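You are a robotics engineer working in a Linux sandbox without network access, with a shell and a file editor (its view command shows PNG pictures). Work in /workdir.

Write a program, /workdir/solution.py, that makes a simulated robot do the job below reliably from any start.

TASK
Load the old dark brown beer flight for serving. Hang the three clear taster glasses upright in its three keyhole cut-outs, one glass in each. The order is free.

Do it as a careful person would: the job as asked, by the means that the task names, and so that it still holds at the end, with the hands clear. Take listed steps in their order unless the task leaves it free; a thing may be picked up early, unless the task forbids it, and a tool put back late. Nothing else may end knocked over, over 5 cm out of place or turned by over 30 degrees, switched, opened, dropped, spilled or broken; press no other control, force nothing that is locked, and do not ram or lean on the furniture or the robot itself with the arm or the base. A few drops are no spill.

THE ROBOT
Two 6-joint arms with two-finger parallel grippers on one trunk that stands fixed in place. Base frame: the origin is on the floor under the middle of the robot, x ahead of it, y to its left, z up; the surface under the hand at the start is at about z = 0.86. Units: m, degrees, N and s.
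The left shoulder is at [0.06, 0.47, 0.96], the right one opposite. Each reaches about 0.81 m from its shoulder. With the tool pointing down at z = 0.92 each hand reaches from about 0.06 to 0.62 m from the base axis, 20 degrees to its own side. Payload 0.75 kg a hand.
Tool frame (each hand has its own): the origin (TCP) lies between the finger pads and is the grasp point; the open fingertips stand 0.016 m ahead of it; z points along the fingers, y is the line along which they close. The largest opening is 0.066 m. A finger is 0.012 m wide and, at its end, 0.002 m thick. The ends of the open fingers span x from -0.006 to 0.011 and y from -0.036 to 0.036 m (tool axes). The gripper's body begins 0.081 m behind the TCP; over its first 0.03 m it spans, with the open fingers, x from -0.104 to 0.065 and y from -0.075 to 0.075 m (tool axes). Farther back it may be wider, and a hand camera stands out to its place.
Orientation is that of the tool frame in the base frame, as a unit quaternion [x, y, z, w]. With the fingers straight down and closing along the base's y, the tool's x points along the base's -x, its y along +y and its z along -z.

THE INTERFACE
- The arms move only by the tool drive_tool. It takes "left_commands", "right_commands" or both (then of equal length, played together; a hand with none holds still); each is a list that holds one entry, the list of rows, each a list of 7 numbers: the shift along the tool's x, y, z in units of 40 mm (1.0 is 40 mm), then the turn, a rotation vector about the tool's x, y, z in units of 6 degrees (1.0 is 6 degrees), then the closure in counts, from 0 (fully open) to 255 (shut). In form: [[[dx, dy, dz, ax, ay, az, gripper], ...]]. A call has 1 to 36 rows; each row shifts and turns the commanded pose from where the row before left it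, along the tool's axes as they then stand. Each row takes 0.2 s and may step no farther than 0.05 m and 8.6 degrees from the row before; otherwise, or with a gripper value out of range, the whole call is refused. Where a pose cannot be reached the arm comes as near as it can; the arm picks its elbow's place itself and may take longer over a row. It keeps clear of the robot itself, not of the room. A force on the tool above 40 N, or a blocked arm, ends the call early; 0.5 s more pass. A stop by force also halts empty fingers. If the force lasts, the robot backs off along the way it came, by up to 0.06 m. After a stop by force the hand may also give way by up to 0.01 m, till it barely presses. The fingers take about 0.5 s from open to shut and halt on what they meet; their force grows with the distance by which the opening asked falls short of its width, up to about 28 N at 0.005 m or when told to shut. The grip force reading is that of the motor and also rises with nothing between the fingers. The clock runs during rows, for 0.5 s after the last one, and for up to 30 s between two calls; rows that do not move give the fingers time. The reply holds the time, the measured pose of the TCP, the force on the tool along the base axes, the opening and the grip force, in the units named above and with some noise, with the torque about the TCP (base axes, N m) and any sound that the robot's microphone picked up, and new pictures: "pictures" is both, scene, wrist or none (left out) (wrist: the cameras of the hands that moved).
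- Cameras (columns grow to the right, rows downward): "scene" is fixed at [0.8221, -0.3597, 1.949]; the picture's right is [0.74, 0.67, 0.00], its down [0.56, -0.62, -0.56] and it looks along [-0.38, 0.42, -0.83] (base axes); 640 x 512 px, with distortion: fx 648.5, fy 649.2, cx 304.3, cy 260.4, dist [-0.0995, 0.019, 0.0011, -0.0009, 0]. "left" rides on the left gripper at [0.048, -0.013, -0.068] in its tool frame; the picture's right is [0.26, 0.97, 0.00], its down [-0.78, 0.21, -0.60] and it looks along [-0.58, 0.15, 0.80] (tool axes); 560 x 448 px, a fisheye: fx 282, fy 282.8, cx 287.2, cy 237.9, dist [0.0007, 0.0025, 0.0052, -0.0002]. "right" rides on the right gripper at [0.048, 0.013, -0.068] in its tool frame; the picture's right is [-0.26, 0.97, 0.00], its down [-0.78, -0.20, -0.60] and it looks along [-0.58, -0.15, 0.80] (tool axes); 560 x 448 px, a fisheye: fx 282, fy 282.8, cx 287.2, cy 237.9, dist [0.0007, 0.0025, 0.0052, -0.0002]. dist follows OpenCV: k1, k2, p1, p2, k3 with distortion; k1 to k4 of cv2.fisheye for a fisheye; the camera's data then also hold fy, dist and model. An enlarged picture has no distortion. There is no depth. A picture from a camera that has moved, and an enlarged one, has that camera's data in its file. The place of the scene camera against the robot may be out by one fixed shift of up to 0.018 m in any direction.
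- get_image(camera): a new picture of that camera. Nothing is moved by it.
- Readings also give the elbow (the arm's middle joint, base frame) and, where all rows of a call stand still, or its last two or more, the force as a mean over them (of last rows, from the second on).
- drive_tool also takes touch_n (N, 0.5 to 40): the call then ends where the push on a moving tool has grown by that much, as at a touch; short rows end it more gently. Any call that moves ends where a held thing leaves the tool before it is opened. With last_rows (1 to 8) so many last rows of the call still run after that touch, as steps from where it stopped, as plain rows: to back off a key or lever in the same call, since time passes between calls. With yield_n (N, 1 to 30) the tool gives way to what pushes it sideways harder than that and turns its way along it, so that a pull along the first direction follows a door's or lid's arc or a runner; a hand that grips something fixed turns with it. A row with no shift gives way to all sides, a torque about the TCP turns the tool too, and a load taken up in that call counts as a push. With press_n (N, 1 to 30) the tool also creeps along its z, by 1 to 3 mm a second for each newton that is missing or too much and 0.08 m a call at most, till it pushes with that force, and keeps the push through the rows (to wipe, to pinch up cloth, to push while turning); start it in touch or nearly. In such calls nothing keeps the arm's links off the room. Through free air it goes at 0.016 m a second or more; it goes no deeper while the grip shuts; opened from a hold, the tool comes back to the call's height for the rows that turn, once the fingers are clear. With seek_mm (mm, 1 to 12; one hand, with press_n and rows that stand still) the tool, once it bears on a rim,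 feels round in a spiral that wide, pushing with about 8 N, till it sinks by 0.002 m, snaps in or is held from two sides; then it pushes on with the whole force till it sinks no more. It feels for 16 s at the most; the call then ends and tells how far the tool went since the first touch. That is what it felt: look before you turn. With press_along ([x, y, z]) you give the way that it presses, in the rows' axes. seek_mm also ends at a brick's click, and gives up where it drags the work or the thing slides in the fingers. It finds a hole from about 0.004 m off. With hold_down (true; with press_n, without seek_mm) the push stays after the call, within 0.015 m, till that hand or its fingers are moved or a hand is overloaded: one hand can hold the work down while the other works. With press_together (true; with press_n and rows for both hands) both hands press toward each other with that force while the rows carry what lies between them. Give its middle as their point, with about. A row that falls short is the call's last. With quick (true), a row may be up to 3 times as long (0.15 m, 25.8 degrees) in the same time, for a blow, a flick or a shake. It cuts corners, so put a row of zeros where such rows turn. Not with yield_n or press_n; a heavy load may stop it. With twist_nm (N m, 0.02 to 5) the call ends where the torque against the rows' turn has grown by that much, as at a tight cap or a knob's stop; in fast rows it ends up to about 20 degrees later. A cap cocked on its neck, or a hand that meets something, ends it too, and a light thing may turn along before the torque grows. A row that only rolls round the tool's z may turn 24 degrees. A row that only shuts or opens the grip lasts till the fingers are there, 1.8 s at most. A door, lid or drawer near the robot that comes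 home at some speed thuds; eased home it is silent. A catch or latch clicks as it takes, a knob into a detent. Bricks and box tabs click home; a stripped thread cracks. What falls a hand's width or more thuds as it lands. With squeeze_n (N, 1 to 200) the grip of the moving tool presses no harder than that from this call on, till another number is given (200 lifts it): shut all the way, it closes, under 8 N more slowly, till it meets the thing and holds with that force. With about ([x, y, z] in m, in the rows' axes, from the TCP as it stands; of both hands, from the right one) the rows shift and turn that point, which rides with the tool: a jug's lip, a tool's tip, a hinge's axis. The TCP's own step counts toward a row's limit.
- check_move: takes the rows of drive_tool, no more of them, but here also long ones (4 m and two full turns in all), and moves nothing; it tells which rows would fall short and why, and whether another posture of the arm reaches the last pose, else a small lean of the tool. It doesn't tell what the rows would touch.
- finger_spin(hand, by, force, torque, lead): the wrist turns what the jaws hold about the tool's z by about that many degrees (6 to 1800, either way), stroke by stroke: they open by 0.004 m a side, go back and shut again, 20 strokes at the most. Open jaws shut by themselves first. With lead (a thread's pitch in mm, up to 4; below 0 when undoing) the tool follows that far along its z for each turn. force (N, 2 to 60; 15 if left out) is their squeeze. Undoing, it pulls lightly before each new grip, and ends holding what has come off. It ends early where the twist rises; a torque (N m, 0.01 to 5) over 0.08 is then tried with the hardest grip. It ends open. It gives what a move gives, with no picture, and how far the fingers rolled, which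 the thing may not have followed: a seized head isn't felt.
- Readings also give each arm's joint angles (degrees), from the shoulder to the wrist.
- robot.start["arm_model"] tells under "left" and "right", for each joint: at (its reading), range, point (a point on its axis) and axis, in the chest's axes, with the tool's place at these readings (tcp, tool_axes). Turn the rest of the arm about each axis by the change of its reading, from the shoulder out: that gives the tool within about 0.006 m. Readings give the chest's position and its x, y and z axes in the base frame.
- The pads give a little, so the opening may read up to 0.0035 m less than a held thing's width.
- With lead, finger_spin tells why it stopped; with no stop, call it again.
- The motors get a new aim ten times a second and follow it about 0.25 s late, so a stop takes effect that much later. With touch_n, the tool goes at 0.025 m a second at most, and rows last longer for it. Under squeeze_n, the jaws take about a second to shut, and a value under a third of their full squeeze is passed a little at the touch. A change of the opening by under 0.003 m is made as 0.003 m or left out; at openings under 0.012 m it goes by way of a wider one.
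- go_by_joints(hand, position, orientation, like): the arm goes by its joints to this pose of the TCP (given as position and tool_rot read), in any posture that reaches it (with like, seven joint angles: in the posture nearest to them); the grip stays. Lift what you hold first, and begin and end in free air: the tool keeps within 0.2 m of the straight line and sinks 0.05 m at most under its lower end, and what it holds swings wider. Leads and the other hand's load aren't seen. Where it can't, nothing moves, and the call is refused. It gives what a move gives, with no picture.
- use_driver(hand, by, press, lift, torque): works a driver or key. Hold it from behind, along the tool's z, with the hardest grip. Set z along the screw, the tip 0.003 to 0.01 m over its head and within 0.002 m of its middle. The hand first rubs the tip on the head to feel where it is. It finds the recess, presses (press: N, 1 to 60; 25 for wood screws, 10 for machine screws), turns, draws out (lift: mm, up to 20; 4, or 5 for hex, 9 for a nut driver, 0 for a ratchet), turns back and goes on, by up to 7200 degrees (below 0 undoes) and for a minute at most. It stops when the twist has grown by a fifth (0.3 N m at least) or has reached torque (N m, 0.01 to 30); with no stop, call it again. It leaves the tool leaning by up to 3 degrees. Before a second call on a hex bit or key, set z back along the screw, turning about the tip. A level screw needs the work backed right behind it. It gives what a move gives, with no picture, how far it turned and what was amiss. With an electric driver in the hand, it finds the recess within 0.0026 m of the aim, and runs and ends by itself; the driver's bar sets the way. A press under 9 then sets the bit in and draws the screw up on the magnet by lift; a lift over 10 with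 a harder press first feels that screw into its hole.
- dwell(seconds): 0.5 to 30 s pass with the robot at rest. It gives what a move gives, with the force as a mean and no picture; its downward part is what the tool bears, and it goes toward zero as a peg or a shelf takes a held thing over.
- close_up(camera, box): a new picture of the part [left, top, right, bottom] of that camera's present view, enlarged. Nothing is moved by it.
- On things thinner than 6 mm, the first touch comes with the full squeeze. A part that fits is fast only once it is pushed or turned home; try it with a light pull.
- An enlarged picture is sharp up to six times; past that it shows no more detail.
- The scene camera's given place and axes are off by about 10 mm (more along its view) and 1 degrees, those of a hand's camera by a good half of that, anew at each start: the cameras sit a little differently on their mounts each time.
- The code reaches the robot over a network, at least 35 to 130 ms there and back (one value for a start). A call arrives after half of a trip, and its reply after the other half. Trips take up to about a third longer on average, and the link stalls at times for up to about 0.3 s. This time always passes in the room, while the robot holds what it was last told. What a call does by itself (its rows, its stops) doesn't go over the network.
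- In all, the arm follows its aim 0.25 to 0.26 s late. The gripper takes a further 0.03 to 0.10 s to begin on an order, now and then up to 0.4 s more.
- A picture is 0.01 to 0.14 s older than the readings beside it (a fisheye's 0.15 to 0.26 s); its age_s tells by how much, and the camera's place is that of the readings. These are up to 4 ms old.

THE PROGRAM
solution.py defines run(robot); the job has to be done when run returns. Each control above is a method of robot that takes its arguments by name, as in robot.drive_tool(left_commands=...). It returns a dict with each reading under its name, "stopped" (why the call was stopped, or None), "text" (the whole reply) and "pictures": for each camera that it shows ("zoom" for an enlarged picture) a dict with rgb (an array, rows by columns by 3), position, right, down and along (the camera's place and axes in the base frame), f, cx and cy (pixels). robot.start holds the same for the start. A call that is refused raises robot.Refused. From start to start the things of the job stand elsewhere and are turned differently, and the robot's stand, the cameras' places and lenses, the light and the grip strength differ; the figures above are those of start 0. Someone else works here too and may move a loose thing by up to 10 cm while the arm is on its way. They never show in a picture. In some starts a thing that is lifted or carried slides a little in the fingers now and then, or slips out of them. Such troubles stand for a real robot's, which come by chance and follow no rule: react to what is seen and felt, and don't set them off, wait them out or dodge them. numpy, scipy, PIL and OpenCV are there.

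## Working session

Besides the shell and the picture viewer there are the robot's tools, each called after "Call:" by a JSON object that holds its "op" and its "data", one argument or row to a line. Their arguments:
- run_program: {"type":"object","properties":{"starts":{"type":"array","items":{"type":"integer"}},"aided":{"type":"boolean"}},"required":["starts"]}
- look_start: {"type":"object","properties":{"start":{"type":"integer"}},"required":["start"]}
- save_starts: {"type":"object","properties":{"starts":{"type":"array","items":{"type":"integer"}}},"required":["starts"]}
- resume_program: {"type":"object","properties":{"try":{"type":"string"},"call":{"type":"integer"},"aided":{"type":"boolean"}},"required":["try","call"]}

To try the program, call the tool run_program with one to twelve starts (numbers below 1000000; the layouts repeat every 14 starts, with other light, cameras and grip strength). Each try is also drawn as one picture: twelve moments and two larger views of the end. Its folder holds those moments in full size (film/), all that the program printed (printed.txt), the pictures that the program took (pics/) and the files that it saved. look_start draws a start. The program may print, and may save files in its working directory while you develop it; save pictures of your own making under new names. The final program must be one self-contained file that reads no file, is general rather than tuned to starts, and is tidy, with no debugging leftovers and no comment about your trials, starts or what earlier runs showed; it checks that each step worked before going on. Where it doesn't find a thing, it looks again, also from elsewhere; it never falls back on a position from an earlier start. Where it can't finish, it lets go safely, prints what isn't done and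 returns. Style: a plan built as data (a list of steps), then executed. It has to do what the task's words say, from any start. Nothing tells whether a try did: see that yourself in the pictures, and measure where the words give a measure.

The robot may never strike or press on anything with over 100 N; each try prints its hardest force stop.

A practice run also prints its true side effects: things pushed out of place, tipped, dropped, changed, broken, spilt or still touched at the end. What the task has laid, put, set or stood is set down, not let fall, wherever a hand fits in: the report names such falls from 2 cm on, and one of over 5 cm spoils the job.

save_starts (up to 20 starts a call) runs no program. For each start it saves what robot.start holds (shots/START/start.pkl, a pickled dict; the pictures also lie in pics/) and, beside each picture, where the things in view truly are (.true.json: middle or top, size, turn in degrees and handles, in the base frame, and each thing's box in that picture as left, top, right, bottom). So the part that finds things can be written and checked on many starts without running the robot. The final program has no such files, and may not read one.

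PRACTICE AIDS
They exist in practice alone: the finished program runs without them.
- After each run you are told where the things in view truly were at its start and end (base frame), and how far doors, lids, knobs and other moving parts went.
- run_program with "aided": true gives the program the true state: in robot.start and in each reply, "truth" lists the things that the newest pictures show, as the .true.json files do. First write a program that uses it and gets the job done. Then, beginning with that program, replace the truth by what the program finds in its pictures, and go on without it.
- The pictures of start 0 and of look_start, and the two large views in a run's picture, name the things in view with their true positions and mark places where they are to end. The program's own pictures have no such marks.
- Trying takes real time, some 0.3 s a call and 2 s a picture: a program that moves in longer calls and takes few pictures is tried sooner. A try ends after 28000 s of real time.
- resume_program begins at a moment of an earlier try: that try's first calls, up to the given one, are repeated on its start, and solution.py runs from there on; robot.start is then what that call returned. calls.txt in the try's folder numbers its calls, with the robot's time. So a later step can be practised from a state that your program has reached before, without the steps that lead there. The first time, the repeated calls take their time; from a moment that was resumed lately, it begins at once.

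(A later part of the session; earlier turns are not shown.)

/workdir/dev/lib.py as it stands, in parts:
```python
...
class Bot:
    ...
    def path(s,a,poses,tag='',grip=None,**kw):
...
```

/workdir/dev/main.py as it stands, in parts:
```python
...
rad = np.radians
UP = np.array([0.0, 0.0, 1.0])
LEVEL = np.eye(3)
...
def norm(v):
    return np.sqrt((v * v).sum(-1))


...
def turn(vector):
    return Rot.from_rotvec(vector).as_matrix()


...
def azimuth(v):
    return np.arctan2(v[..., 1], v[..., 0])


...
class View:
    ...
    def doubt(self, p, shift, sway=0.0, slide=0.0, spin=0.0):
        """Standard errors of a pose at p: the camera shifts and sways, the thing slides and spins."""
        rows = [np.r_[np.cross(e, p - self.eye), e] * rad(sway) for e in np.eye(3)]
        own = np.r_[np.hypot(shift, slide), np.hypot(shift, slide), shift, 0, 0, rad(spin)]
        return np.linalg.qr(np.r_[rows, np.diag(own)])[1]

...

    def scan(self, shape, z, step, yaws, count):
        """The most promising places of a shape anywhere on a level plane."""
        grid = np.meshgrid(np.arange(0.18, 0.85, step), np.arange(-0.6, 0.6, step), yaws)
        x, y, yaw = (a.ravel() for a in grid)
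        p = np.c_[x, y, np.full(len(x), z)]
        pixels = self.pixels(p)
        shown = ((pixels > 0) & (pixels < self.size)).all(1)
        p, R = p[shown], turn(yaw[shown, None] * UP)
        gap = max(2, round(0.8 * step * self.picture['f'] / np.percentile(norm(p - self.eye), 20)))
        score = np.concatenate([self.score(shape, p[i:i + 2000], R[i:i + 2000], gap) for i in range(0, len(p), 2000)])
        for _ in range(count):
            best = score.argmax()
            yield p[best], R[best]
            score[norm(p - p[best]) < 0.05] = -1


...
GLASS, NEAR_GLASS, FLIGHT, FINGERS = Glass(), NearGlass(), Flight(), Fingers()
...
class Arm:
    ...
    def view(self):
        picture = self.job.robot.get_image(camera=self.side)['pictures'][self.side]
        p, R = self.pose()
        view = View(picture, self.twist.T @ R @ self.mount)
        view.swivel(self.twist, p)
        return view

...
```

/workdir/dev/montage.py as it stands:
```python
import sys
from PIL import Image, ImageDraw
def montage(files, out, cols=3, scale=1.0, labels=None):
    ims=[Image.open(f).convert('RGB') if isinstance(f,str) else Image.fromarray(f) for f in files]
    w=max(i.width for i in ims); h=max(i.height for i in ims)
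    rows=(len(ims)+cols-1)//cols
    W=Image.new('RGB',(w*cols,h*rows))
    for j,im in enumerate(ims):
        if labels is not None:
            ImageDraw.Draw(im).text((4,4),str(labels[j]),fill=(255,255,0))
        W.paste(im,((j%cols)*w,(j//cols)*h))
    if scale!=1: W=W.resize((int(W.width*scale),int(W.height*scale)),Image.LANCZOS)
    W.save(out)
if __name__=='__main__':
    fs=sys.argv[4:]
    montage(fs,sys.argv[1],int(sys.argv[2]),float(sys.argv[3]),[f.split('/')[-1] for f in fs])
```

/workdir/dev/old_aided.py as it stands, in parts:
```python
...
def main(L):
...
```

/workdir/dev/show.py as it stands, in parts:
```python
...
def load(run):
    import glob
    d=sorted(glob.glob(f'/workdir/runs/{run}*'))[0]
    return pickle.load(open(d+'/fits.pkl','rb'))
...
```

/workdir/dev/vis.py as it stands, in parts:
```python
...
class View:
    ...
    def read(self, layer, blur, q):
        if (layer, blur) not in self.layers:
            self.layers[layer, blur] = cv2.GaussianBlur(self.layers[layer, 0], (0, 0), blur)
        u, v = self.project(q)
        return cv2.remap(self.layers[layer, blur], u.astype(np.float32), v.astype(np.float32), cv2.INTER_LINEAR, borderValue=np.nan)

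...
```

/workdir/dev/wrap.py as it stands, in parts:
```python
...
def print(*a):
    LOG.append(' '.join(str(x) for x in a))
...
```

```bash
cd /workdir && python - <<'E'
import pickle,numpy as np
F=pickle.load(open('runs/018_start32/fits.pkl','rb'))
for f in F:
    if 180<=f['n']<=225 or 263<=f['n']<=300:
        s=f['state']; print(f['n'],f['who'],s['right_position'],s['right_joint angles'],s['right_ft_force'])
E
sed -n 183,200p runs/018_start32/calls.txt; sed -n 10,19p runs/018_start32/log.txt
```

```text
180 see_load [0.5039, -0.0366, 1.0947] [53.1, 21.3, 0.0, 75.0, -52.1, 37.0, 62.3] [-10.5, -17.3, -6.4]
181 find_flight [0.5039, -0.0366, 1.0947] [53.1, 21.3, 0.0, 75.0, -52.1, 37.0, 62.3] [-10.5, -17.3, -6.4]
181 find_flight [0.5039, -0.0366, 1.0947] [53.1, 21.3, 0.0, 75.0, -52.1, 37.0, 62.3] [-10.5, -17.3, -6.4]
181 find_flight [0.5039, -0.0366, 1.0947] [53.1, 21.3, 0.0, 75.0, -52.1, 37.0, 62.3] [-10.5, -17.3, -6.4]
183 see_load [0.5242, -0.0363, 1.0719] [50.8, 24.5, 0.0, 73.7, -50.6, 34.0, 62.8] [-12.5, -15.4, -4.2]
183 see_flight [0.5242, -0.0363, 1.0719] [50.8, 24.5, 0.0, 73.7, -50.6, 34.0, 62.8] [-12.5, -15.4, -4.2]
185 see_load [0.5688, -0.0458, 1.0665] [46.1, 29.3, 0.0, 67.2, -44.3, 31.1, 53.7] [-16.7, -15.1, -4.7]
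185 see_flight [0.5688, -0.0458, 1.0665] [46.1, 29.3, 0.0, 67.2, -44.3, 31.1, 53.7] [-16.7, -15.1, -4.7]
191 see_load [0.6548, -0.0479, 1.0612] [39.4, 46.6, 0.0, 37.7, -25.2, 36.6, 30.9] [0.0, 0.9, -0.6]
195 see_load [0.6479, -0.0487, 1.0795] [39.7, 46.0, 0.0, 34.7, -22.8, 41.0, 28.5] [-23.8, -22.2, -9.7]
198 see_load [0.6456, -0.0491, 1.0934] [39.6, 45.8, 0.0, 32.5, -21.1, 42.8, 27.2] [-16.2, -14.2, -8.6]
201 see_load [0.6428, -0.0493, 1.1054] [39.6, 44.5, 0.0, 33.1, -20.5, 42.2, 27.0] [1.6, 1.5, -0.6]
204 see_load [0.6423, -0.0507, 1.1166] [39.6, 43.9, 0.0, 32.8, -20.9, 42.1, 27.5] [-11.3, -8.9, -6.0]
207 see_load [0.6425, -0.0514, 1.1094] [39.6, 44.0, 0.0, 33.4, -21.1, 42.3, 27.8] [5.1, 4.5, 2.9]
211 see_load [0.6379, -0.0525, 1.1222] [39.8, 42.3, 0.0, 34.8, -21.8, 41.8, 28.8] [-23.1, -19.6, -11.4]
214 see_load [0.6354, -0.0523, 1.1204] [40.0, 42.0, 0.0, 35.2, -21.7, 42.3, 29.0] [-13.7, -11.9, -8.9]
217 see_load [0.6346, -0.0535, 1.1123] [40.0, 41.8, 0.0, 36.4, -21.6, 42.6, 29.3] [-24.8, -21.5, -12.6]
220 see_load [0.6341, -0.0543, 1.1145] [40.0, 41.6, 0.0, 36.3, -21.8, 42.8, 29.4] [-0.7, -0.9, 1.0]
225 see_load [0.4458, -0.1843, 1.0746] [44.1, -5.7, 0.0, 112.7, -51.5, 24.1, 61.7] [11.2, 13.4, 0.2]
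263 see_load [0.4063, -0.2439, 1.0845] [16.7, -16.6, 0.0, 130.1, 92.4, 36.0, -104.1] [2.5, 4.2, -10.1]
266 see_load [0.5006, -0.0367, 1.0851] [55.6, 22.4, 0.0, 78.0, -68.0, 40.0, 79.0] [-10.0, -16.4, -4.0]
267 find_flight [0.5006, -0.0367, 1.0851] [55.6, 22.4, 0.0, 78.0, -68.0, 40.0, 79.0] [-10.0, -16.4, -4.0]
267 find_flight [0.5006, -0.0367, 1.0851] [55.6, 22.4, 0.0, 78.0, -68.0, 40.0, 79.0] [-10.0, -16.4, -4.0]
267 find_flight [0.5006, -0.0367, 1.0851] [55.6, 22.4, 0.0, 78.0, -68.0, 40.0, 79.0] [-10.0, -16.4, -4.0]
269 see_load [0.5209, -0.0382, 1.0702] [53.7, 25.2, 0.0, 77.4, -71.9, 37.4, 83.2] [-11.6, -14.2, -1.8]
269 see_flight [0.5209, -0.0382, 1.0702] [53.7, 25.2, 0.0, 77.4, -71.9, 37.4, 83.2] [-11.6, -14.2, -1.8]
271 see_load [0.569, -0.0513, 1.0614] [48.2, 29.3, 0.0, 73.7, -75.5, 31.3, 85.5] [-11.3, -10.9, -0.2]
271 see_flight [0.569, -0.0513, 1.0614] [48.2, 29.3, 0.0, 73.7, -75.5, 31.3, 85.5] [-11.3, -10.9, -0.2]
279 see_load [0.6528, -0.0512, 1.0592] [41.7, 43.7, 0.0, 49.0, -56.0, 29.5, 62.1] [8.2, 6.5, -8.6]
279 see_flight [0.6528, -0.0512, 1.0592] [41.7, 43.7, 0.0, 49.0, -56.0, 29.5, 62.1] [8.2, 6.5, -8.6]
286 see_load [0.6541, -0.0498, 1.0582] [41.8, 44.3, 0.0, 48.5, -57.2, 29.3, 62.8] [22.1, 21.9, -2.3]
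286 see_flight [0.6541, -0.0498, 1.0582] [41.8, 44.3, 0.0, 48.5, -57.2, 29.3, 62.8] [22.1, 21.9, -2.3]
290 see_load [0.6564, -0.0501, 1.0195] [41.5, 45.8, 0.0, 53.2, -67.7, 26.1, 74.5] [-12.0, -9.1, 0.5]
292 see_load [0.6555, -0.0515, 0.9929] [41.6, 46.8, 0.0, 56.2, -75.7, 25.1, 83.6] [0.6, 1.7, 5.8]
294 see_load [0.6555, -0.0514, 0.9923] [41.6, 46.9, 0.0, 56.2, -75.6, 25.1, 83.6] [-0.9, -0.6, -0.2]
183 338.7 s get_image
184 341.7 s drive_tool
185 341.8 s get_image
186 345.8 s drive_tool
187 347.6 s drive_tool
188 348.8 s drive_tool
189 350.0 s drive_tool
190 351.1 s drive_tool
191 351.2 s get_image
192 352.5 s go_by_joints
193 354.5 s drive_tool
194 355.7 s drive_tool
195 355.8 s get_image
196 357.2 s go_by_joints
197 359.4 s drive_tool
198 359.5 s get_image
199 360.8 s go_by_joints
200 362.4 s drive_tool
PLAN 2.8s [643.  56. 969.] shift [-31.5   0.7   9.2] mounts [array([ 7.7, -0.9, -5.1]), array([10.8, -0.5, -3.3])]
     fetch left [476.  41. 860.] -55 20
     hang left 1 -14 20
     fetch left [ 421. -143.  860.] -75 30
     hang left 0 -8 30
     fetch right [ 669. -198.  860.] 3 20
     hang right 2 22 20
     check left 0 -8 30
     check left 1 -8 15
     check right 2 16 15
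```

```bash
cd /workdir && sed -n '/STEP check/,$p' runs/018_start23/log.txt | cut -c1-190 | head -100
```

```text
STEP check left #200
  #202 t=389.4 check/see_flight Flight s=0.59 d=[10.7  3.7 -2. ] tilt=[-0.3 -0.9] E=[ 3.5  5.7 -2. ] true=[0.631, 0.151] -91.0
  #202 t=389.4 g/check rGlass s=0.72 d=[10.2 -0.3  0.9] tilt=[-7.6  1. ] E=[ 0.4 -3.4 -1.9] true=[0.602, 0.242, 0.962] 7
STEP take left #202
     move left calls=2 miss=[-0.1 -3.4 -3.8] w=0.066 J=[-81.6, 27.3, 98.6] F=[-5.8, 3.6, 1.6]
  #205 t=395.3 take/see_glass rGlass s=0.55 d=[ 1.  -5.3  3. ] tilt=[-6.5  1.9] E=[ 2.4 -7.9  1.2] true=[0.602, 0.242, 0.962] 7
     move left calls=1 miss=[ 2.  -0.6  1.2] w=0.066 J=[-85.4, 25.1, 100.6] F=[-12.1, 6.1, 0.8]
  #207 t=398.0 take/see_glass rGlass s=0.59 d=[-0.8  1.3  0.3] tilt=[-7.4  1.8] E=[ 0.8 -6.7  1.4] true=[0.602, 0.242, 0.962] 7
     move left calls=2 miss=[ 0.9  0.3 -0.3] w=0.066 J=[-83.1, 23.5, 98.0] F=[0.7, -0.7, 5.5]
  #210 t=401.5 take/see_glass rGlass s=0.59 d=[-1.7  1.1  0. ] tilt=[-5.8  2. ] E=[ 0.6 -5.4  1.6] true=[0.602, 0.242, 0.962] 7
     move left calls=1 miss=[ 0.9 -0.1  1.2] w=0.066 J=[-78.3, 22.1, 91.5] F=[-8.5, 4.8, 3.0]
  #212 t=404.5 take/see_glass rGlass s=0.64 d=[0.7 1.7 0.5] tilt=[-6.4  1.9] E=[ 0.7 -3.8  2.1] true=[0.602, 0.242, 0.962] 7
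     move left calls=1 miss=[-0.1  0.3 -1. ] w=0.066 J=[-78.8, 21.9, 92.3] F=[13.5, -8.7, -5.3]
  #214 t=406.2 take/see_glass rGlass s=0.65 d=[-0.2 -0.7 -0.6] tilt=[-6.7  2.2] E=[ 0.3 -4.2  1.5] true=[0.602, 0.242, 0.962] 7
  #216 t=408.6 take/see_load rGlass s=0.67 d=[0.2 1.  0.1] tilt=[-6.5  2.4] E=[ 0.2 -3.7  2.2] true=[0.602, 0.242, 0.962] 8 w=[0.0586, 0.066]
STEP lower left #216
     move left calls=1 miss=[-0.8  0.2 -0.7] w=0.0586 J=[-45.6, 28.6, 57.5] F=[1.7, -1.0, -11.0]
  #218 t=411.5 lower/see_load rGlass s=0.64 d=[ 0.8  0.8 -0.3] tilt=[-0.4  0.3] E=[ 1.  -3.3  1.6] true=[0.6, 0.242, 0.992] 2 w=[0.0586, 0.066]
     move left calls=1 miss=[0.4 1.8 3.7] w=0.0586 J=[-53.1, 25.6, 65.7] F=[1.2, -1.1, 5.7]
  #220 t=414.7 lower/see_load rGlass s=0.65 d=[ 1.   0.6 -0.3] tilt=[-1.3  0.3] E=[ 1.3 -2.9  1.5] true=[0.601, 0.243, 0.968] 2 w=[0.0586, 0.066]
     move left calls=1 miss=[0.1 2.  1.1] w=0.0586 J=[-51.5, 26.0, 64.4] F=[-14.1, 9.9, -1.8]
  #222 t=416.8 lower/see_load rGlass s=0.64 d=[0.3 0.2 0.3] tilt=[-0.2  0.4] E=[ 1.7 -2.9  1.5] true=[0.6, 0.243, 0.966] 1 w=[0.0586, 0.066]
  #224 t=418.9 let_go/see_load rGlass s=0.64 d=[-1.7 -0.1 -6.8] tilt=[0.9 0.5] E=[ 0.6 -2.6  1.7] true=[0.601, 0.242, 0.96] 1 w=[0.066, 0.066]
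     move left calls=6 miss=[0.6 2.  2. ] w=0.066 J=[-54.9, 25.1, 68.4] F=[-12.2, 7.9, 0.1]
     move left calls=1 miss=[2.1 4.5 4.1] w=0.066 J=[-61.4, 25.9, 76.7] F=[15.2, -7.0, -3.0]
  #232 t=429.9 let_go/see_glass rGlass s=0.54 d=[ 6.  -4.1  0.6] tilt=[-2.4  4.8] E=[ 5.7 -3.7  0. ] true=[0.599, 0.243, 0.962] 10
  #235 t=435.5 check/see_flight Flight s=0.59 d=[ 2.3 -3.  -1. ] tilt=[ 0.4 -0.4] E=[-2.9 -2.4 -1. ] true=[0.629, 0.153] -90.0
  #235 t=435.5 g/check rGlass s=0.66 d=[13.3 -3.5  1.4] tilt=[-9.9  3.9] E=[ 1.  -5.1  0.3] true=[0.599, 0.243, 0.962] 10
STEP take left #235
     move left calls=1 miss=[ 1.2 -0.   2.1] w=0.066 J=[-79.4, 28.6, 96.8] F=[-1.3, -2.0, 5.5]
  #237 t=440.0 take/see_glass rGlass s=0.58 d=[ 1.  -5.1  2. ] tilt=[-9.3  5.7] E=[ 2.5 -8.5  2.3] true=[0.599, 0.243, 0.962] 10
     move left calls=1 miss=[1.6 0.1 2.4] w=0.066 J=[-83.8, 25.7, 99.4] F=[-12.0, 6.5, -0.4]
  #239 t=442.7 take/see_glass rGlass s=0.58 d=[-0.   2.  -0.9] tilt=[-7.1  5.2] E=[ 4.5 -6.9  1.7] true=[0.599, 0.243, 0.962] 10
     move left calls=6 miss=[ 0.1 -0.4 -1.1] w=0.066 J=[-81.1, 23.9, 96.2] F=[12.5, -6.4, -2.7]
  #246 t=451.2 take/see_glass rGlass s=0.56 d=[-1.3  1.9  1.6] tilt=[-8.3  5.3] E=[ 2.1 -4.9  3.2] true=[0.599, 0.243, 0.962] 10
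     move left calls=1 miss=[ 0.2  1.  -0.2] w=0.066 J=[-78.1, 22.8, 91.5] F=[-12.6, 5.5, 1.9]
  #248 t=454.0 take/see_glass rGlass s=0.63 d=[-0.7  1.3  0. ] tilt=[-8.3  5.3] E=[ 1.3 -3.6  3.2] true=[0.599, 0.243, 0.962] 10
  #250 t=456.7 take/see_load rGlass s=0.65 d=[-0.1  1.3 -0.3] tilt=[-8.   4.8] E=[ 0.8 -4.6  2.7] true=[0.6, 0.244, 0.962] 9 w=[0.0595, 0.066]
STEP lower left #250
     move left calls=1 miss=[-0.7  0.5  1.1] w=0.0592 J=[-42.8, 33.1, 53.0] F=[-15.5, 9.0, -3.9]
  #252 t=460.0 lower/see_load rGlass s=0.61 d=[-0.5  0.8 -0.5] tilt=[-0.3  0.1] E=[ 0.8 -3.6  1.8] true=[0.598, 0.244, 0.994] 1 w=[0.0592, 0.066]
     move left calls=1 miss=[1.1 1.1 0.9] w=0.0592 J=[-48.5, 29.5, 59.4] F=[0.2, -1.2, 6.0]
  #254 t=463.4 lower/see_load rGlass s=0.66 d=[-0.4  0.6 -0. ] tilt=[-0.2  0. ] E=[ 2.  -3.2  1.6] true=[0.599, 0.244, 0.966] 1 w=[0.0592, 0.066]
  #256 t=465.6 let_go/see_load rGlass s=0.65 d=[-0.  -0.1 -5.1] tilt=[-0.5  0.6] E=[ 1.3 -3.   1.6] true=[0.599, 0.244, 0.96] 1 w=[0.066, 0.066]
     move left calls=2 miss=[-0.1  0.7  0.4] w=0.066 J=[-50.7, 28.4, 61.9] F=[-0.2, -0.7, 5.0]
     move left calls=1 miss=[1.7 2.4 1. ] w=0.066 J=[-58.0, 28.8, 71.5] F=[15.4, -8.3, -2.8]
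  #260 t=471.9 let_go/see_glass rGlass s=0.62 d=[ 7.3 -2.2  0.8] tilt=[-6.4  1. ] E=[ 2.2 -4.9  1.1] true=[0.6, 0.244, 0.961] 8
  #263 t=477.1 check/see_flight Flight s=0.59 d=[ 2.3 -6.   1.1] tilt=[-0.3 -0.2] E=[-2.9 -5.4  1.1] true=[0.629, 0.153] -90.0
  #263 t=477.1 g/check rGlass s=0.68 d=[11.8  1.2 -0.6] tilt=[-8.1  0.2] E=[-0.4 -6.2 -0.4] true=[0.6, 0.244, 0.961] 8
STEP check left #264
  #267 t=495.4 check/see_flight Flight s=0.58 d=[ 5.5 -6.2  2.6] tilt=[-0.9  1.1] E=[ 0.4 -5.6  2.6] true=[0.629, 0.153] -90.0
  #267 t=495.4 g/check rGlass s=0.70 d=[10.2 -0.4  0.2] tilt=[-7.1  0.5] E=[ 1.3 -2.3 -1.4] true=[0.599, 0.153, 0.962] 7
STEP take left #267
     move left calls=2 miss=[-0.8 -0.7 -1.6] w=0.066 J=[-70.9, 51.5, 99.7] F=[9.6, -15.4, -2.8]
  #270 t=500.7 take/see_glass rGlass s=0.53 d=[ 2.7 -5.2  3.5] tilt=[-6.4  1.7] E=[ 4.6 -6.4  2.1] true=[0.599, 0.153, 0.962] 7
     move left calls=1 miss=[ 0.1 -0.8  1.1] w=0.066 J=[-70.8, 48.1, 97.6] F=[-11.8, 10.4, 0.8]
  #272 t=503.5 take/see_glass rGlass s=0.56 d=[-2.6  1.3 -0.3] tilt=[-6.8  1.6] E=[ 1.5 -5.2  1.8] true=[0.599, 0.153, 0.962] 7
     move left calls=1 miss=[-0.7 -0.5  0.6] w=0.066 J=[-70.2, 45.8, 95.5] F=[-11.8, 11.3, 1.0]
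  #274 t=505.7 take/see_glass rGlass s=0.56 d=[-0.4  1.4 -0.1] tilt=[-4.8  1.5] E=[ 2.9 -3.9  1.9] true=[0.599, 0.153, 0.962] 7
     move left calls=1 miss=[ 0.9 -0.   1.9] w=0.066 J=[-67.9, 44.4, 90.7] F=[-14.4, 10.7, 0.4]
  #276 t=508.7 take/see_glass rGlass s=0.61 d=[-2.   0.3  0.6] tilt=[-5.9  2. ] E=[-0.1 -3.1  2.4] true=[0.599, 0.153, 0.962] 7
     move left calls=6 miss=[-0.7 -0.  -3.5] w=0.066 J=[-68.7, 44.9, 91.1] F=[13.3, -11.4, -5.1]
  #283 t=516.6 take/see_glass rGlass s=0.63 d=[0.7 0.1 0. ] tilt=[-6.3  1.8] E=[ 0.2 -3.1  2.4] true=[0.599, 0.153, 0.962] 7
     move left calls=4 miss=[ 0.1 -0.2  0.8] w=0.066 J=[-68.2, 44.3, 91.0] F=[1.2, -2.0, -7.3]
  #288 t=521.9 take/see_glass rGlass s=0.61 d=[-0.9 -0.4  0.2] tilt=[-5.7  2.2] E=[-0.2 -3.2  2.7] true=[0.599, 0.153, 0.962] 7
  #290 t=524.1 take/see_load rGlass s=0.63 d=[ 0.5  0.4 -0.5] tilt=[-5.9  2.2] E=[-0.2 -3.3  3. ] true=[0.599, 0.153, 0.962] 7 w=[0.0601, 0.066]
STEP lower left #290
     move left calls=6 miss=[-0.8 -0.1 -1.7] w=0.0601 J=[-52.8, 50.5, 73.2] F=[-9.1, 8.7, -1.2]
  #297 t=532.8 lower/see_load rGlass s=0.60 d=[ 0.3  1.3 -1.3] tilt=[-0.5  0.1] E=[-0.2 -2.8  1.7] true=[0.597, 0.153, 0.991] 1 w=[0.0601, 0.066]
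     move left calls=1 miss=[0.3 0.3 1.1] w=0.0601 J=[-56.1, 47.8, 78.0] F=[-0.9, 0.4, 5.1]
  #299 t=536.0 lower/see_load rGlass s=0.60 d=[0.4 0.3 0.1] tilt=[-0.3  0.9] E=[ 1.  -2.5  2.4] true=[0.598, 0.153, 0.966] 1 w=[0.0601, 0.066]
  #301 t=538.2 let_go/see_load rGlass s=0.62 d=[ 1.1  0.6 -4.8] tilt=[-1.  1.] E=[ 0.7 -2.8  2.5] true=[0.598, 0.154, 0.96] 2 w=[0.066, 0.066]
     move left calls=4 miss=[-0.7  0.7  0.2] w=0.066 J=[-57.5, 46.6, 80.1] F=[-0.7, -0.1, 4.9]
     move left calls=1 miss=[ 1.3 -0.4  3.8] w=0.066 J=[-60.7, 48.5, 86.4] F=[14.8, -13.6, -2.7]
  #307 t=546.9 let_go/see_glass rGlass s=0.50 d=[ 1.1 -1.5  0.2] tilt=[-0.3  1. ] E=[ 2.5 -4.2  2.7] true=[0.598, 0.154, 0.96] 2
  #310 t=552.5 check/see_flight Flight s=0.58 d=[ 3.8 -2.8 -0.4] tilt=[-0.4  0.2] E=[-1.3 -3.2 -0.4] true=[0.629, 0.154] -90.0
  #310 t=552.5 g/check rGlass s=0.72 d=[ 4.8 -0.3 -2.1] tilt=[-1.3  0.1] E=[ 1.4 -1.8 -2.6] true=[0.598, 0.154, 0.96] 2
STEP check left #312
  #315 t=573.3 check/see_flight Flight s=0.59 d=[ 2.6 -1.4 -2.6] tilt=[0.5 0.1] E=[-2.6 -1.8 -2.6] true=[0.629, 0.154] -90.0
  #315 t=573.3 g/check rGlass s=0.65 d=[ 1.7 -1.5 -1.9] tilt=[0.3 0.9] E=[ 0.8 -1.2 -1.9] true=[0.596, 0.064, 0.96] 1
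#317 Done: a glass hangs in each of the three keyholes.
```

```bash
cd /workdir && grep -l "stopped in row" runs/*/log.txt; cat > dev/forces.py <<'E'
import pickle,numpy as np,glob,sys
for d in sorted(glob.glob('runs/01[3-9]*')+glob.glob('runs/0[2-9]*')):
    try: F=pickle.load(open(d+'/fits.pkl','rb'))
    except Exception: continue
    rows=set()
    for f in F:
        s=f['state']
        for side in ('left','right'):
            rows.add((s[side+'_joint angles'][3],round(float(np.linalg.norm(s[side+'_ft_force'])),1),f['n'],side[0],f['up']))
    rows=sorted(rows)
    b=np.array([r[:2] for r in rows])
    print(d[5:],'min bend',rows[0],'max F',max(rows,key=lambda r:r[1]),'maxF*sin',round((b[:,1]*np.sin(np.radians(np.minimum(b[:,0],90))))[b[:,0]<80].max(),1))
E
python dev/forces.py; python - <<'E'
import pickle,numpy as np
s=pickle.load(open('/workdir/shots/0/start.pkl','rb'))
m=s['arm_model']['left']; print(m)
sh,e,w=np.array(m['point'])[1::2]; print(np.linalg.norm(e-sh),np.linalg.norm(w-e),np.linalg.norm(m['tcp']-w))
E
```

```text
runs/018_start32/log.txt
013_start0 min bend (43.2, 29.2, 320, 'r', 'check_load') max F (49.2, 32.1, 325, 'r', 'lower') maxF*sin 24.3
013_start1 min bend (39.1, 32.8, 255, 'l', 'fetch') max F (39.1, 32.8, 255, 'l', 'fetch') maxF*sin 25.1
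013_start10 min bend (51.9, 30.5, 195, 'r', 'check_load') max F (51.9, 30.5, 195, 'r', 'check_load') maxF*sin 24.0
013_start11 min bend (30.8, 31.2, 134, 'r', 'check_load') max F (30.8, 31.2, 134, 'r', 'check_load') maxF*sin 23.2
013_start12 min bend (67.8, 22.8, 199, 'r', 'check_load') max F (67.8, 22.8, 199, 'r', 'check_load') maxF*sin 21.6
013_start13 min bend (44.2, 12.5, 233, 'r', 'check_load') max F (51.2, 27.8, 236, 'r', 'lower') maxF*sin 23.4
013_start2 min bend (69.0, 20.7, 14, 'r', 'run') max F (69.9, 23.4, 8, 'l', 'run') maxF*sin 22.0
013_start3 min bend (29.0, 5.8, 197, 'l', 'take') max F (31.5, 36.1, 175, 'l', 'fetch') maxF*sin 25.0
013_start6 min bend (53.3, 28.6, 144, 'r', 'check_load') max F (53.3, 28.6, 144, 'r', 'check_load') maxF*sin 23.8
013_start9 min bend (56.0, 23.3, 58, 'l', 'check_load') max F (78.4, 23.5, 117, 'l', 'check_load') maxF*sin 23.0
015_start1002 min bend (37.7, 10.1, 64, 'l', 'check_load') max F (67.3, 24.9, 78, 'l', 'let_go') maxF*sin 23.0
017_start14 min bend (33.8, 34.2, 191, 'l', 'fetch') max F (42.7, 36.2, 87, 'l', 'check_load') maxF*sin 24.5
017_start15 min bend (40.8, 32.4, 150, 'l', 'fetch') max F (40.8, 32.4, 150, 'l', 'fetch') maxF*sin 24.4
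017_start16 min bend (69.6, 22.5, 8, 'l', 'run') max F (70.7, 28.5, 63, 'l', 'check_load') maxF*sin 26.9
017_start17 min bend (39.0, 9.2, 144, 'r', 'check_load') max F (39.7, 40.1, 146, 'r', 'check_load') maxF*sin 25.6
017_start18 min bend (37.6, 30.9, 99, 'l', 'fetch') max F (43.8, 34.7, 72, 'l', 'check_load') maxF*sin 24.1
017_start19 min bend (35.1, 12.1, 45, 'l', 'take') max F (35.1, 33.8, 42, 'l', 'fetch') maxF*sin 25.5
017_start20 min bend (45.7, 9.0, 172, 'r', 'check_load') max F (53.5, 28.4, 62, 'r', 'check_load') maxF*sin 23.7
017_start21 min bend (42.8, 29.7, 28, 'l', 'fetch') max F (42.8, 29.7, 28, 'l', 'fetch') maxF*sin 23.7
018_start22 min bend (45.1, 24.7, 62, 'l', 'check_load') max F (65.9, 25.7, 210, 'r', 'check') maxF*sin 23.5
018_start23 min bend (58.4, 23.7, 57, 'l', 'check_load') max F (61.3, 24.0, 142, 'l', 'fetch') maxF*sin 21.4
018_start24 min bend (50.6, 29.2, 177, 'r', 'check_load') max F (50.6, 29.2, 177, 'r', 'check_load') maxF*sin 23.9
018_start25 min bend (56.3, 23.3, 66, 'l', 'check_load') max F (64.5, 23.7, 72, 'l', 'lower') maxF*sin 22.2
018_start26 min bend (67.4, 23.7, 132, 'r', 'check_load') max F (67.4, 23.7, 132, 'r', 'check_load') maxF*sin 21.9
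018_start27 min bend (41.3, 30.1, 244, 'l', 'check_load') max F (48.5, 31.2, 248, 'l', 'lower') maxF*sin 23.6
018_start28 min bend (34.1, 33.2, 80, 'l', 'fetch') max F (34.1, 33.2, 80, 'l', 'fetch') maxF*sin 24.3
018_start29 min bend (30.9, 33.3, 132, 'l', 'fetch') max F (30.9, 33.3, 132, 'l', 'fetch') maxF*sin 24.7
018_start30 min bend (66.4, 25.4, 93, 'r', 'check_load') max F (66.6, 26.7, 95, 'r', 'check_load') maxF*sin 24.5
018_start31 min bend (32.8, 35.5, 78, 'l', 'fetch') max F (32.8, 35.5, 78, 'l', 'fetch') maxF*sin 25.0
018_start32 min bend (32.0, 31.3, 94, 'l', 'fetch') max F (36.4, 35.2, 217, 'r', 'clear_hands') maxF*sin 25.2
018_start33 min bend (46.5, 10.1, 226, 'r', 'check_load') max F (55.5, 27.4, 251, 'r', 'check') maxF*sin 24.3
{'at': [39.04, 1.48, 0.0, 82.23, -0.02, 97.0, 38.96], 'range': [[-175.0, 175.0], [-104.0, 70.0], [0.0, 0.0], [2.0, 178.0], [-175.0, 175.0], [-105.0, 126.0], [-175.0, 175.0]], 'point': [[0.06, 0.47, -0.048], [0.06, 0.47, 0.0], [0.06, 0.47, 0.0], [0.1122, 0.4276, 0.2984], [0.2666, 0.3024, 0.3203], [0.3438, 0.2398, 0.3312], [0.3429, 0.2406, 0.2265]], 'axis': [[0.0, 0.0, -1.0], [0.6299, 0.7767, 0.0], [0.0, 0.0, 0.0], [0.6299, 0.7767, 0.0], [-0.772, 0.6261, -0.1096], [0.6299, 0.7767, 0.0004], [0.0093, -0.008, 0.9999]], 'slides': [False, False, False, False, False, False, False], 'tcp': [0.342, 0.2414, 0.1315], 'tool_axes': [[-1.0, 0.0006, 0.0085], [0.0007, 1.0, 0.008], [-0.0085, 0.008, -0.9999]]}
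0.3058842264648506 0.29997206536609367 0.19971452125471495
```

```bash
cd /workdir && cat > dev/letgo.py <<'E'
import re,glob,sys,numpy as np
for d in sorted(sum([glob.glob(f'runs/{a}*') for a in sys.argv[1:]],[])):
    L=open(d+'/log.txt').read().split('\n')
    for i,l in enumerate(L):
        if 'let_go/see_load' in l:
            j=next((k for k in range(i,min(i+8,len(L))) if 'let_go/see_glass' in L[k]),None)
            if j is None: continue
            t0=re.search(r'true=\[(.*?)\] (\d+)',l); t1=re.search(r'true=\[(.*?)\] (\d+)',L[j])
            if not t0: continue
            p0,p1=eval(t0[1]),eval(t1[1])
            mv=[re.search(r'move (\w)\w+ calls=(\d+) miss=(\[.*?\])',x).groups() for x in L[i+1:j] if 'move' in x]
            print(d[5:].ljust(12),'hung ' if p0[2]>0.94 else 'stood',p0[1],'tilt',t0[2],'->',t1[2],'moved',np.round((np.array(p1)-p0)*1000)[:2],*[' '.join(m) for m in mv])
E
python dev/letgo.py 017 018
```

```text
017_start14  hung  0.009 tilt 1 -> 1 moved [0. 0.] l 6 [-0.5  0.2 -1.9] l 1 [1.4 0.1 3.1]
017_start14  hung  0.099 tilt 1 -> 1 moved [0. 0.] l 1 [-1.2 -0.2  1.6]
017_start14  hung  0.189 tilt 1 -> 1 moved [0. 0.] l 1 [ 1.1 -1.6  5.9]
017_start15  hung  0.06 tilt 1 -> 1 moved [0. 0.] l 1 [-1.5 -0.9 -0.6]
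017_start15  hung  0.15 tilt 0 -> 0 moved [0. 0.] l 1 [0.3 1.  2.5]
017_start15  hung  0.241 tilt 0 -> 0 moved [0. 0.] l 1 [-0.8 -0.1  0.7]
017_start15  hung  0.062 tilt 0 -> 0 moved [0. 0.] l 1 [-1.6 -1.   2.4]
017_start16  hung  0.049 tilt 1 -> 1 moved [0. 0.] l 1 [-0.8  0.3  2.6]
017_start16  hung  0.14 tilt 1 -> 1 moved [0. 0.] l 2 [-0.2 -0.3  1.6] l 1 [ 0.8 -0.7  1.1]
017_start16  hung  -0.04 tilt 1 -> 1 moved [0. 0.] r 1 [0.3 1.  4.8]
017_start17  hung  0.1 tilt 0 -> 1 moved [0. 0.] l 1 [-1.  -1.8  4.2]
017_start17  hung  0.01 tilt 1 -> 1 moved [0. 0.] r 1 [-1.3  1.1  5.7]
017_start17  hung  0.19 tilt 1 -> 1 moved [0. 0.] l 1 [-0.8  0.4 -0.5] l 1 [-0.6  0.5  3.6]
017_start18  hung  0.047 tilt 1 -> 1 moved [0. 0.] l 1 [-0.3 -0.7  3.8]
017_start18  hung  0.137 tilt 1 -> 1 moved [0. 0.] l 1 [ 0.5 -0.9  1.4]
017_start18  hung  -0.043 tilt 5 -> 5 moved [0. 0.] r 1 [ 0.5 -0.4  4.3]
017_start19  hung  0.01 tilt 1 -> 1 moved [0. 0.] l 1 [ 1.1 -1.5  5.8]
017_start19  stood 0.288 tilt 0 -> 0 moved [0. 0.] l 6 [-0.3 -1.5  0.3] l 1 [-1.7 -0.3  0. ]
017_start19  hung  0.099 tilt 0 -> 0 moved [0. 0.] l 1 [-0.3 -0.4  4.9]
017_start19  hung  0.19 tilt 4 -> 4 moved [0. 0.] l 1 [-0.4  2.6  0.3]
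017_start20  hung  -0.041 tilt 1 -> 1 moved [0. 0.] r 6 [ 0.  -0.5  1.4] r 1 [ 0.8 -0.2  3. ]
017_start20  stood -0.21 tilt 0 -> 0 moved [0. 0.] r 1 [ 0.2 -0.3 -0.5] r 1 [-0.9  0.   1.5]
017_start20  hung  -0.045 tilt 1 -> 1 moved [0. 0.] r 6 [0.4 0.6 4.3] r 1 [ 0.6 -1.9  4.6]
017_start20  hung  0.045 tilt 3 -> 3 moved [0. 0.] l 5 [-0.4  0.   0.8] l 1 [3.  3.  4.1]
017_start20  hung  0.135 tilt 1 -> 1 moved [0. 0.] l 1 [-0.4  1.8  1.7]
017_start21  hung  0.1 tilt 1 -> 1 moved [0. 0.] l 1 [1.1 1.3 4.5]
017_start21  hung  0.011 tilt 0 -> 1 moved [0. 0.] r 1 [ 0.4 -0.2  8.2] r 1 [-2.3  1.1  6.9]
017_start21  hung  0.192 tilt 1 -> 1 moved [0. 0.] l 1 [-1.3  0.8  1.5]
018_start22  hung  0.01 tilt 0 -> 0 moved [0. 0.] l 1 [ 0.2 -1.5  6.9]
018_start22  hung  0.101 tilt 1 -> 1 moved [0. 0.] l 1 [-2.6  0.6  3.8]
018_start22  hung  0.191 tilt 1 -> 1 moved [0. 0.] l 1 [0.7 2.1 1.1]
018_start23  hung  0.06 tilt 1 -> 1 moved [0. 0.] l 1 [-0.2  0.8  1.9]
018_start23  hung  0.15 tilt 0 -> 9 moved [-1.  1.] l 1 [2.1 5.2 0.7]
018_start23  hung  0.242 tilt 1 -> 7 moved [1. 0.] l 1 [1.6 0.5 3.2]
018_start23  hung  0.242 tilt 1 -> 10 moved [-2.  1.] l 6 [0.6 2.  2. ] l 1 [2.1 4.5 4.1]
018_start23  hung  0.244 tilt 1 -> 8 moved [1. 0.] l 2 [-0.1  0.7  0.4] l 1 [1.7 2.4 1. ]
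018_start23  hung  0.154 tilt 2 -> 2 moved [0. 0.] l 4 [-0.7  0.7  0.2] l 1 [ 1.3 -0.4  3.8]
018_start24  hung  0.1 tilt 1 -> 1 moved [0. 0.] l 1 [ 0.6 -1.3  5.1]
018_start24  hung  0.19 tilt 1 -> 1 moved [0. 0.] l 1 [-0.2  0.   2.9]
018_start24  hung  0.01 tilt 0 -> 0 moved [0. 0.] r 1 [-1.1 -0.1  0.6]
018_start25  hung  0.06 tilt 1 -> 1 moved [0. 0.] l 1 [ 0.7 -2.   2.3]
018_start25  stood -0.091 tilt 0 -> 0 moved [0. 0.] r 3 [ 0.3 -0.6 -0.8] r 1 [-0.2  1.3 -0.1]
018_start25  hung  0.15 tilt 2 -> 2 moved [0. 0.] l 1 [-0.1 -0.   3.3]
018_start25  hung  0.24 tilt 1 -> 1 moved [0. 0.] l 1 [ 0.3 -1.9  3.6]
018_start26  hung  0.05 tilt 1 -> 1 moved [0. 0.] l 1 [ 0.  -0.1  2.9]
018_start26  hung  -0.04 tilt 1 -> 1 moved [0. 0.] r 1 [ 0.8 -1.7  1.7]
018_start27  hung  0.1 tilt 0 -> 2 moved [0. 0.] l 6 [-0.8 -1.   1.9] l 1 [ 1.9 -0.9  6.2]
018_start27  hung  0.189 tilt 0 -> 0 moved [0. 0.] l 1 [ 0.3 -1.5  2.4]
018_start27  stood -0.123 tilt 0 -> 0 moved [0. 0.] r 1 [ 0.2  0.1 -1.1]
018_start27  hung  0.009 tilt 1 -> 1 moved [0. 0.] l 1 [0.6 1.1 4.9]
018_start28  hung  0.01 tilt 2 -> 2 moved [0. 0.] l 1 [-0.5 -1.6  3.9]
018_start28  hung  0.1 tilt 1 -> 1 moved [0. 0.] l 1 [2.2 0.6 3.9]
018_start28  hung  0.19 tilt 0 -> 1 moved [0. 0.] l 1 [ 0.8  1.5 -1.8]
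018_start29  hung  0.06 tilt 1 -> 1 moved [0. 0.] l 1 [ 0.2 -0.1  1.6]
018_start29  hung  0.15 tilt 2 -> 1 moved [ 0. -1.] l 1 [-0.   1.4 -0.1]
018_start29  hung  0.24 tilt 1 -> 3 moved [1. 0.] l 1 [0.8 0.4 2.3]
018_start30  hung  -0.04 tilt 1 -> 1 moved [0. 0.] r 1 [-1.6 -1.1  1.9]
018_start30  hung  0.14 tilt 1 -> 1 moved [0. 0.] l 2 [-0.6 -0.5 -0.5] l 1 [1.4 0.6 2.4]
018_start31  hung  0.19 tilt 1 -> 0 moved [0. 0.] l 1 [-0.2 -1.8  2.5]
018_start31  hung  0.01 tilt 1 -> 1 moved [0. 0.] l 6 [ 0.7 -0.6  2. ] l 1 [-0.5 -0.7  2.5]
018_start31  hung  0.1 tilt 1 -> 1 moved [0. 0.] l 6 [-0.5  1.   1.3] l 1 [-0.5  0.4  2.5]
018_start32  hung  0.047 tilt 1 -> 1 moved [0. 0.] l 1 [ 1.3  0.8 10.4]
018_start32  hung  0.137 tilt 1 -> 3 moved [0. 0.] l 1 [-0.4  2.5  3.3]
018_start32  stood -0.175 tilt 0 -> 0 moved [0. 0.] r 1 [0.9 1.3 1.6]
018_start32  hung  -0.043 tilt 0 -> 0 moved [0. 0.] r 5 [ 0.4 -0.8  0.6] r 1 [ 0.7 -1.2  2.2]
018_start33  hung  0.1 tilt 1 -> 1 moved [0. 0.] l 1 [ 1.4 -0.3  4.9]
018_start33  stood -0.131 tilt 0 -> 0 moved [0. 0.] r 1 [-0.7  0.3  0. ]
018_start33  hung  0.19 tilt 1 -> 1 moved [0. 0.] l 1 [1.6 0.4 4.1]
018_start33  hung  0.01 tilt 1 -> 1 moved [0. 0.] r 1 [ 0.8 -1.2 -0.8]
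```

```bash
cd /workdir && cp dev/main.py dev/main_v7.py && python - <<'E'
import re
s=open('dev/main.py').read()
s=s.replace('''    def scan(self, shape, z, step, yaws, count):
        """The most promising places of a shape anywhere on a level plane."""''','''    def scan(self, shape, z, step, yaws, count, attitude=LEVEL):
        """The most promising places of a shape anywhere on a level plane."""''')
s=s.replace("p, R = p[shown], turn(yaw[shown, None] * UP)\n","p, R = p[shown], turn(yaw[shown, None] * UP) @ attitude\n")
open('dev/main.py','w').write(s)
E
cat > dev/tfall.py <<'E'
import sys,pickle,time,glob; sys.path.insert(0,'/workdir/dev')
import numpy as np, main as M
from show import load,view
np.set_printoptions(precision=3,suppress=True)
SIDE=M.turn([0,np.arccos(M.GLASS.TAPER),0])
for run,n in (('018_start30',30),('018_start26',153),('018_start30',41),('018_start30',46),('018_start26',160),('018_start26',165),('018_start22',18),('018_start24',18)):
    f=[f for f in load(run) if f['n']==n][0]; v=view(f); t=time.time()
    print(run,n,[(t['centre'],t['tilt'],t['yaw']) for t in f['truth'] if 'glass' in t['name']])
    for p,R in v.scan(M.GLASS,M.BENCH+0.021,0.008,M.rad(np.arange(0,360,10)),6,SIDE):
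        fit=v.fit(M.GLASS,p,R,v.doubt(p,0.006,0.35,0.002,4),2)
        print('   ',p,round(np.degrees(M.azimuth(R[:,2]))),'->',round(fit.score,2),fit.p+0.0525*fit.R[:,2],round(np.degrees(M.azimuth(fit.R[:,2]))),round(time.time()-t,1))
E
python dev/tfall.py
```

```text
018_start30 30 [([0.418, 0.3, 0.913], 0, 177.0), ([0.257, -0.039, 0.887], 83, 134.0), ([0.403, -0.218, 0.913], 0, -111.0)]
    [ 0.212 -0.08   0.881] 50 -> 0.61 [ 0.242 -0.038  0.885] 54 1.8
    [0.252 0.024 0.881] -100 -> 0.3 [ 0.254 -0.023  0.893] -102 2.0
    [0.42  0.296 0.881] 0 -> 0.3 [0.467 0.3   0.882] -1 2.3
    [0.516 0.136 0.881] -90 -> 0.34 [0.531 0.086 0.893] -70 2.5
    [ 0.524 -0.024  0.881] -100 -> 0.35 [ 0.524 -0.067  0.906] -100 2.8
    [0.516 0.216 0.881] 70 -> 0.27 [0.527 0.269 0.887] 71 3.0
018_start26 153 [([0.4, 0.275, 0.887], 83, -86.0), ([0.551, 0.05, 0.965], 1, -10.0), ([0.551, -0.04, 0.96], 1, 178.0)]
    [0.34  0.264 0.881] 10 -> 0.6 [0.39  0.277 0.879] 16 1.8
    [ 0.516 -0.024  0.881] -90 -> 0.39 [ 0.511 -0.076  0.878] -92 2.0
    [0.548 0.064 0.881] -110 -> 0.29 [0.518 0.015 0.876] -104 2.3
    [0.516 0.12  0.881] 90 -> 0.4 [0.523 0.166 0.897] 93 2.5
    [0.46  0.048 0.881] 0 -> 0.32 [0.515 0.049 0.899] -5 2.8
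    [ 0.508 -0.136  0.881] 90 -> 0.31 [ 0.502 -0.082  0.883] 87 3.0
018_start30 41 [([0.418, 0.3, 0.913], 0, 177.0), ([0.257, -0.039, 0.887], 83, 134.0), ([0.403, -0.218, 0.913], 0, -111.0)]
    [ 0.66  -0.08   0.881] 130 -> 0.32 [ 0.625 -0.032  0.89 ] 134 1.8
    [ 0.764 -0.32   0.881] 120 -> 0.37 [ 0.747 -0.273  0.89 ] 117 2.1
    [ 0.812 -0.296  0.881] 140 -> 0.36 [ 0.773 -0.261  0.891] 140 2.4
    [ 0.58  -0.04   0.881] -20 -> 0.35 [ 0.642 -0.067  0.881] -18 2.6
    [ 0.652 -0.192  0.881] 130 -> 0.32 [ 0.62  -0.147  0.9  ] 140 2.9
    [0.468 0.52  0.881] -80 -> 0.31 [0.48  0.466 0.889] -83 3.2
018_start30 46 [([0.418, 0.3, 0.913], 0, 177.0), ([0.257, -0.039, 0.887], 83, 134.0), ([0.403, -0.218, 0.913], 0, -111.0)]
    [ 0.364 -0.208  0.881] -50 -> 0.42 [ 0.394 -0.24   0.893] -53 2.7
    [0.684 0.04  0.881] -170 -> 0.38 [0.639 0.032 0.887] -174 3.0
    [0.684 0.136 0.881] 180 -> 0.33 [0.629 0.13  0.89 ] 174 3.3
    [0.396 0.272 0.881] 40 -> 0.42 [0.411 0.287 0.914] 40 3.6
    [ 0.62  -0.448  0.881] 120 -> 0.33 [ 0.596 -0.402  0.886] 120 3.8
    [ 0.548 -0.368  0.881] 150 -> 0.32 [ 0.505 -0.343  0.885] 154 4.1
018_start26 160 [([0.4, 0.275, 0.887], 83, -86.0), ([0.551, 0.05, 0.965], 1, -10.0), ([0.551, -0.04, 0.96], 1, 178.0)]
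    [ 0.66  -0.184  0.881] 130 -> 0.42 [ 0.614 -0.12   0.907] 125 1.9
    [ 0.668 -0.072  0.881] 130 -> 0.42 [ 0.653 -0.048  0.867] 126 2.2
    [ 0.692 -0.224  0.881] 160 -> 0.28 [ 0.643 -0.203  0.881] 161 2.4
    [0.708 0.016 0.881] -130 -> 0.26 [ 0.657 -0.006  0.901] -137 2.7
    [0.66  0.504 0.881] 40 -> 0.29 [0.714 0.547 0.883] 44 2.9
    [0.46  0.52  0.881] -80 -> 0.31 [0.481 0.477 0.875] -81 3.2
018_start26 165 [([0.4, 0.275, 0.887], 83, -86.0), ([0.551, 0.05, 0.965], 1, -10.0), ([0.551, -0.04, 0.96], 1, 178.0)]
    [0.548 0.024 0.881] 0 -> 0.44 [0.597 0.027 0.886] 0 2.7
    [0.82  0.552 0.881] 40 -> 0.32 [0.874 0.593 0.886] 39 2.9
    [ 0.82  -0.096  0.881] -150 -> 0.44 [ 0.766 -0.119  0.891] -145 3.2
    [0.628 0.128 0.881] 180 -> 0.35 [0.574 0.13  0.886] 176 3.5
    [0.364 0.488 0.881] -80 -> 0.34 [0.367 0.434 0.894] -78 3.7
    [0.42  0.448 0.881] -170 -> 0.39 [0.37  0.447 0.882] -164 4.0
018_start22 18 [([0.364, 0.184, 0.913], 0, -37.0), ([0.338, 0.076, 0.913], 0, 121.0), ([0.382, -0.083, 0.913], 0, 75.0)]
    [0.604 0.24  0.881] -160 -> 0.34 [0.561 0.219 0.891] -163 2.0
    [0.58  0.384 0.881] -90 -> 0.32 [0.579 0.329 0.888] -79 2.2
    [0.348 0.088 0.881] 180 -> 0.34 [0.289 0.087 0.879] 176 2.5
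    [0.372 0.184 0.881] -110 -> 0.26 [0.363 0.128 0.903] -110 2.7
    [0.636 0.384 0.881] -80 -> 0.25 [0.646 0.329 0.886] -94 3.0
    [0.572 0.048 0.881] -90 -> 0.33 [ 0.578 -0.001  0.882] -97 3.2
018_start24 18 [([0.353, 0.19, 0.913], 0, 137.0), ([0.42, -0.011, 0.913], 0, -17.0), ([0.491, -0.174, 0.913], 0, -162.0)]
    [0.604 0.232 0.881] -160 -> 0.32 [0.551 0.218 0.887] -161 1.7
    [0.524 0.384 0.881] -90 -> 0.26 [0.524 0.337 0.873] -90 2.0
    [0.532 0.096 0.881] -100 -> 0.3 [0.526 0.042 0.909] -97 2.2
    [0.54  0.224 0.881] -100 -> 0.26 [0.534 0.174 0.884] -99 2.5
    [0.524 0.032 0.881] 90 -> 0.31 [0.515 0.089 0.876] 92 2.8
    [ 0.5   -0.144  0.881] -80 -> 0.29 [ 0.507 -0.201  0.878] -83 3.0
```

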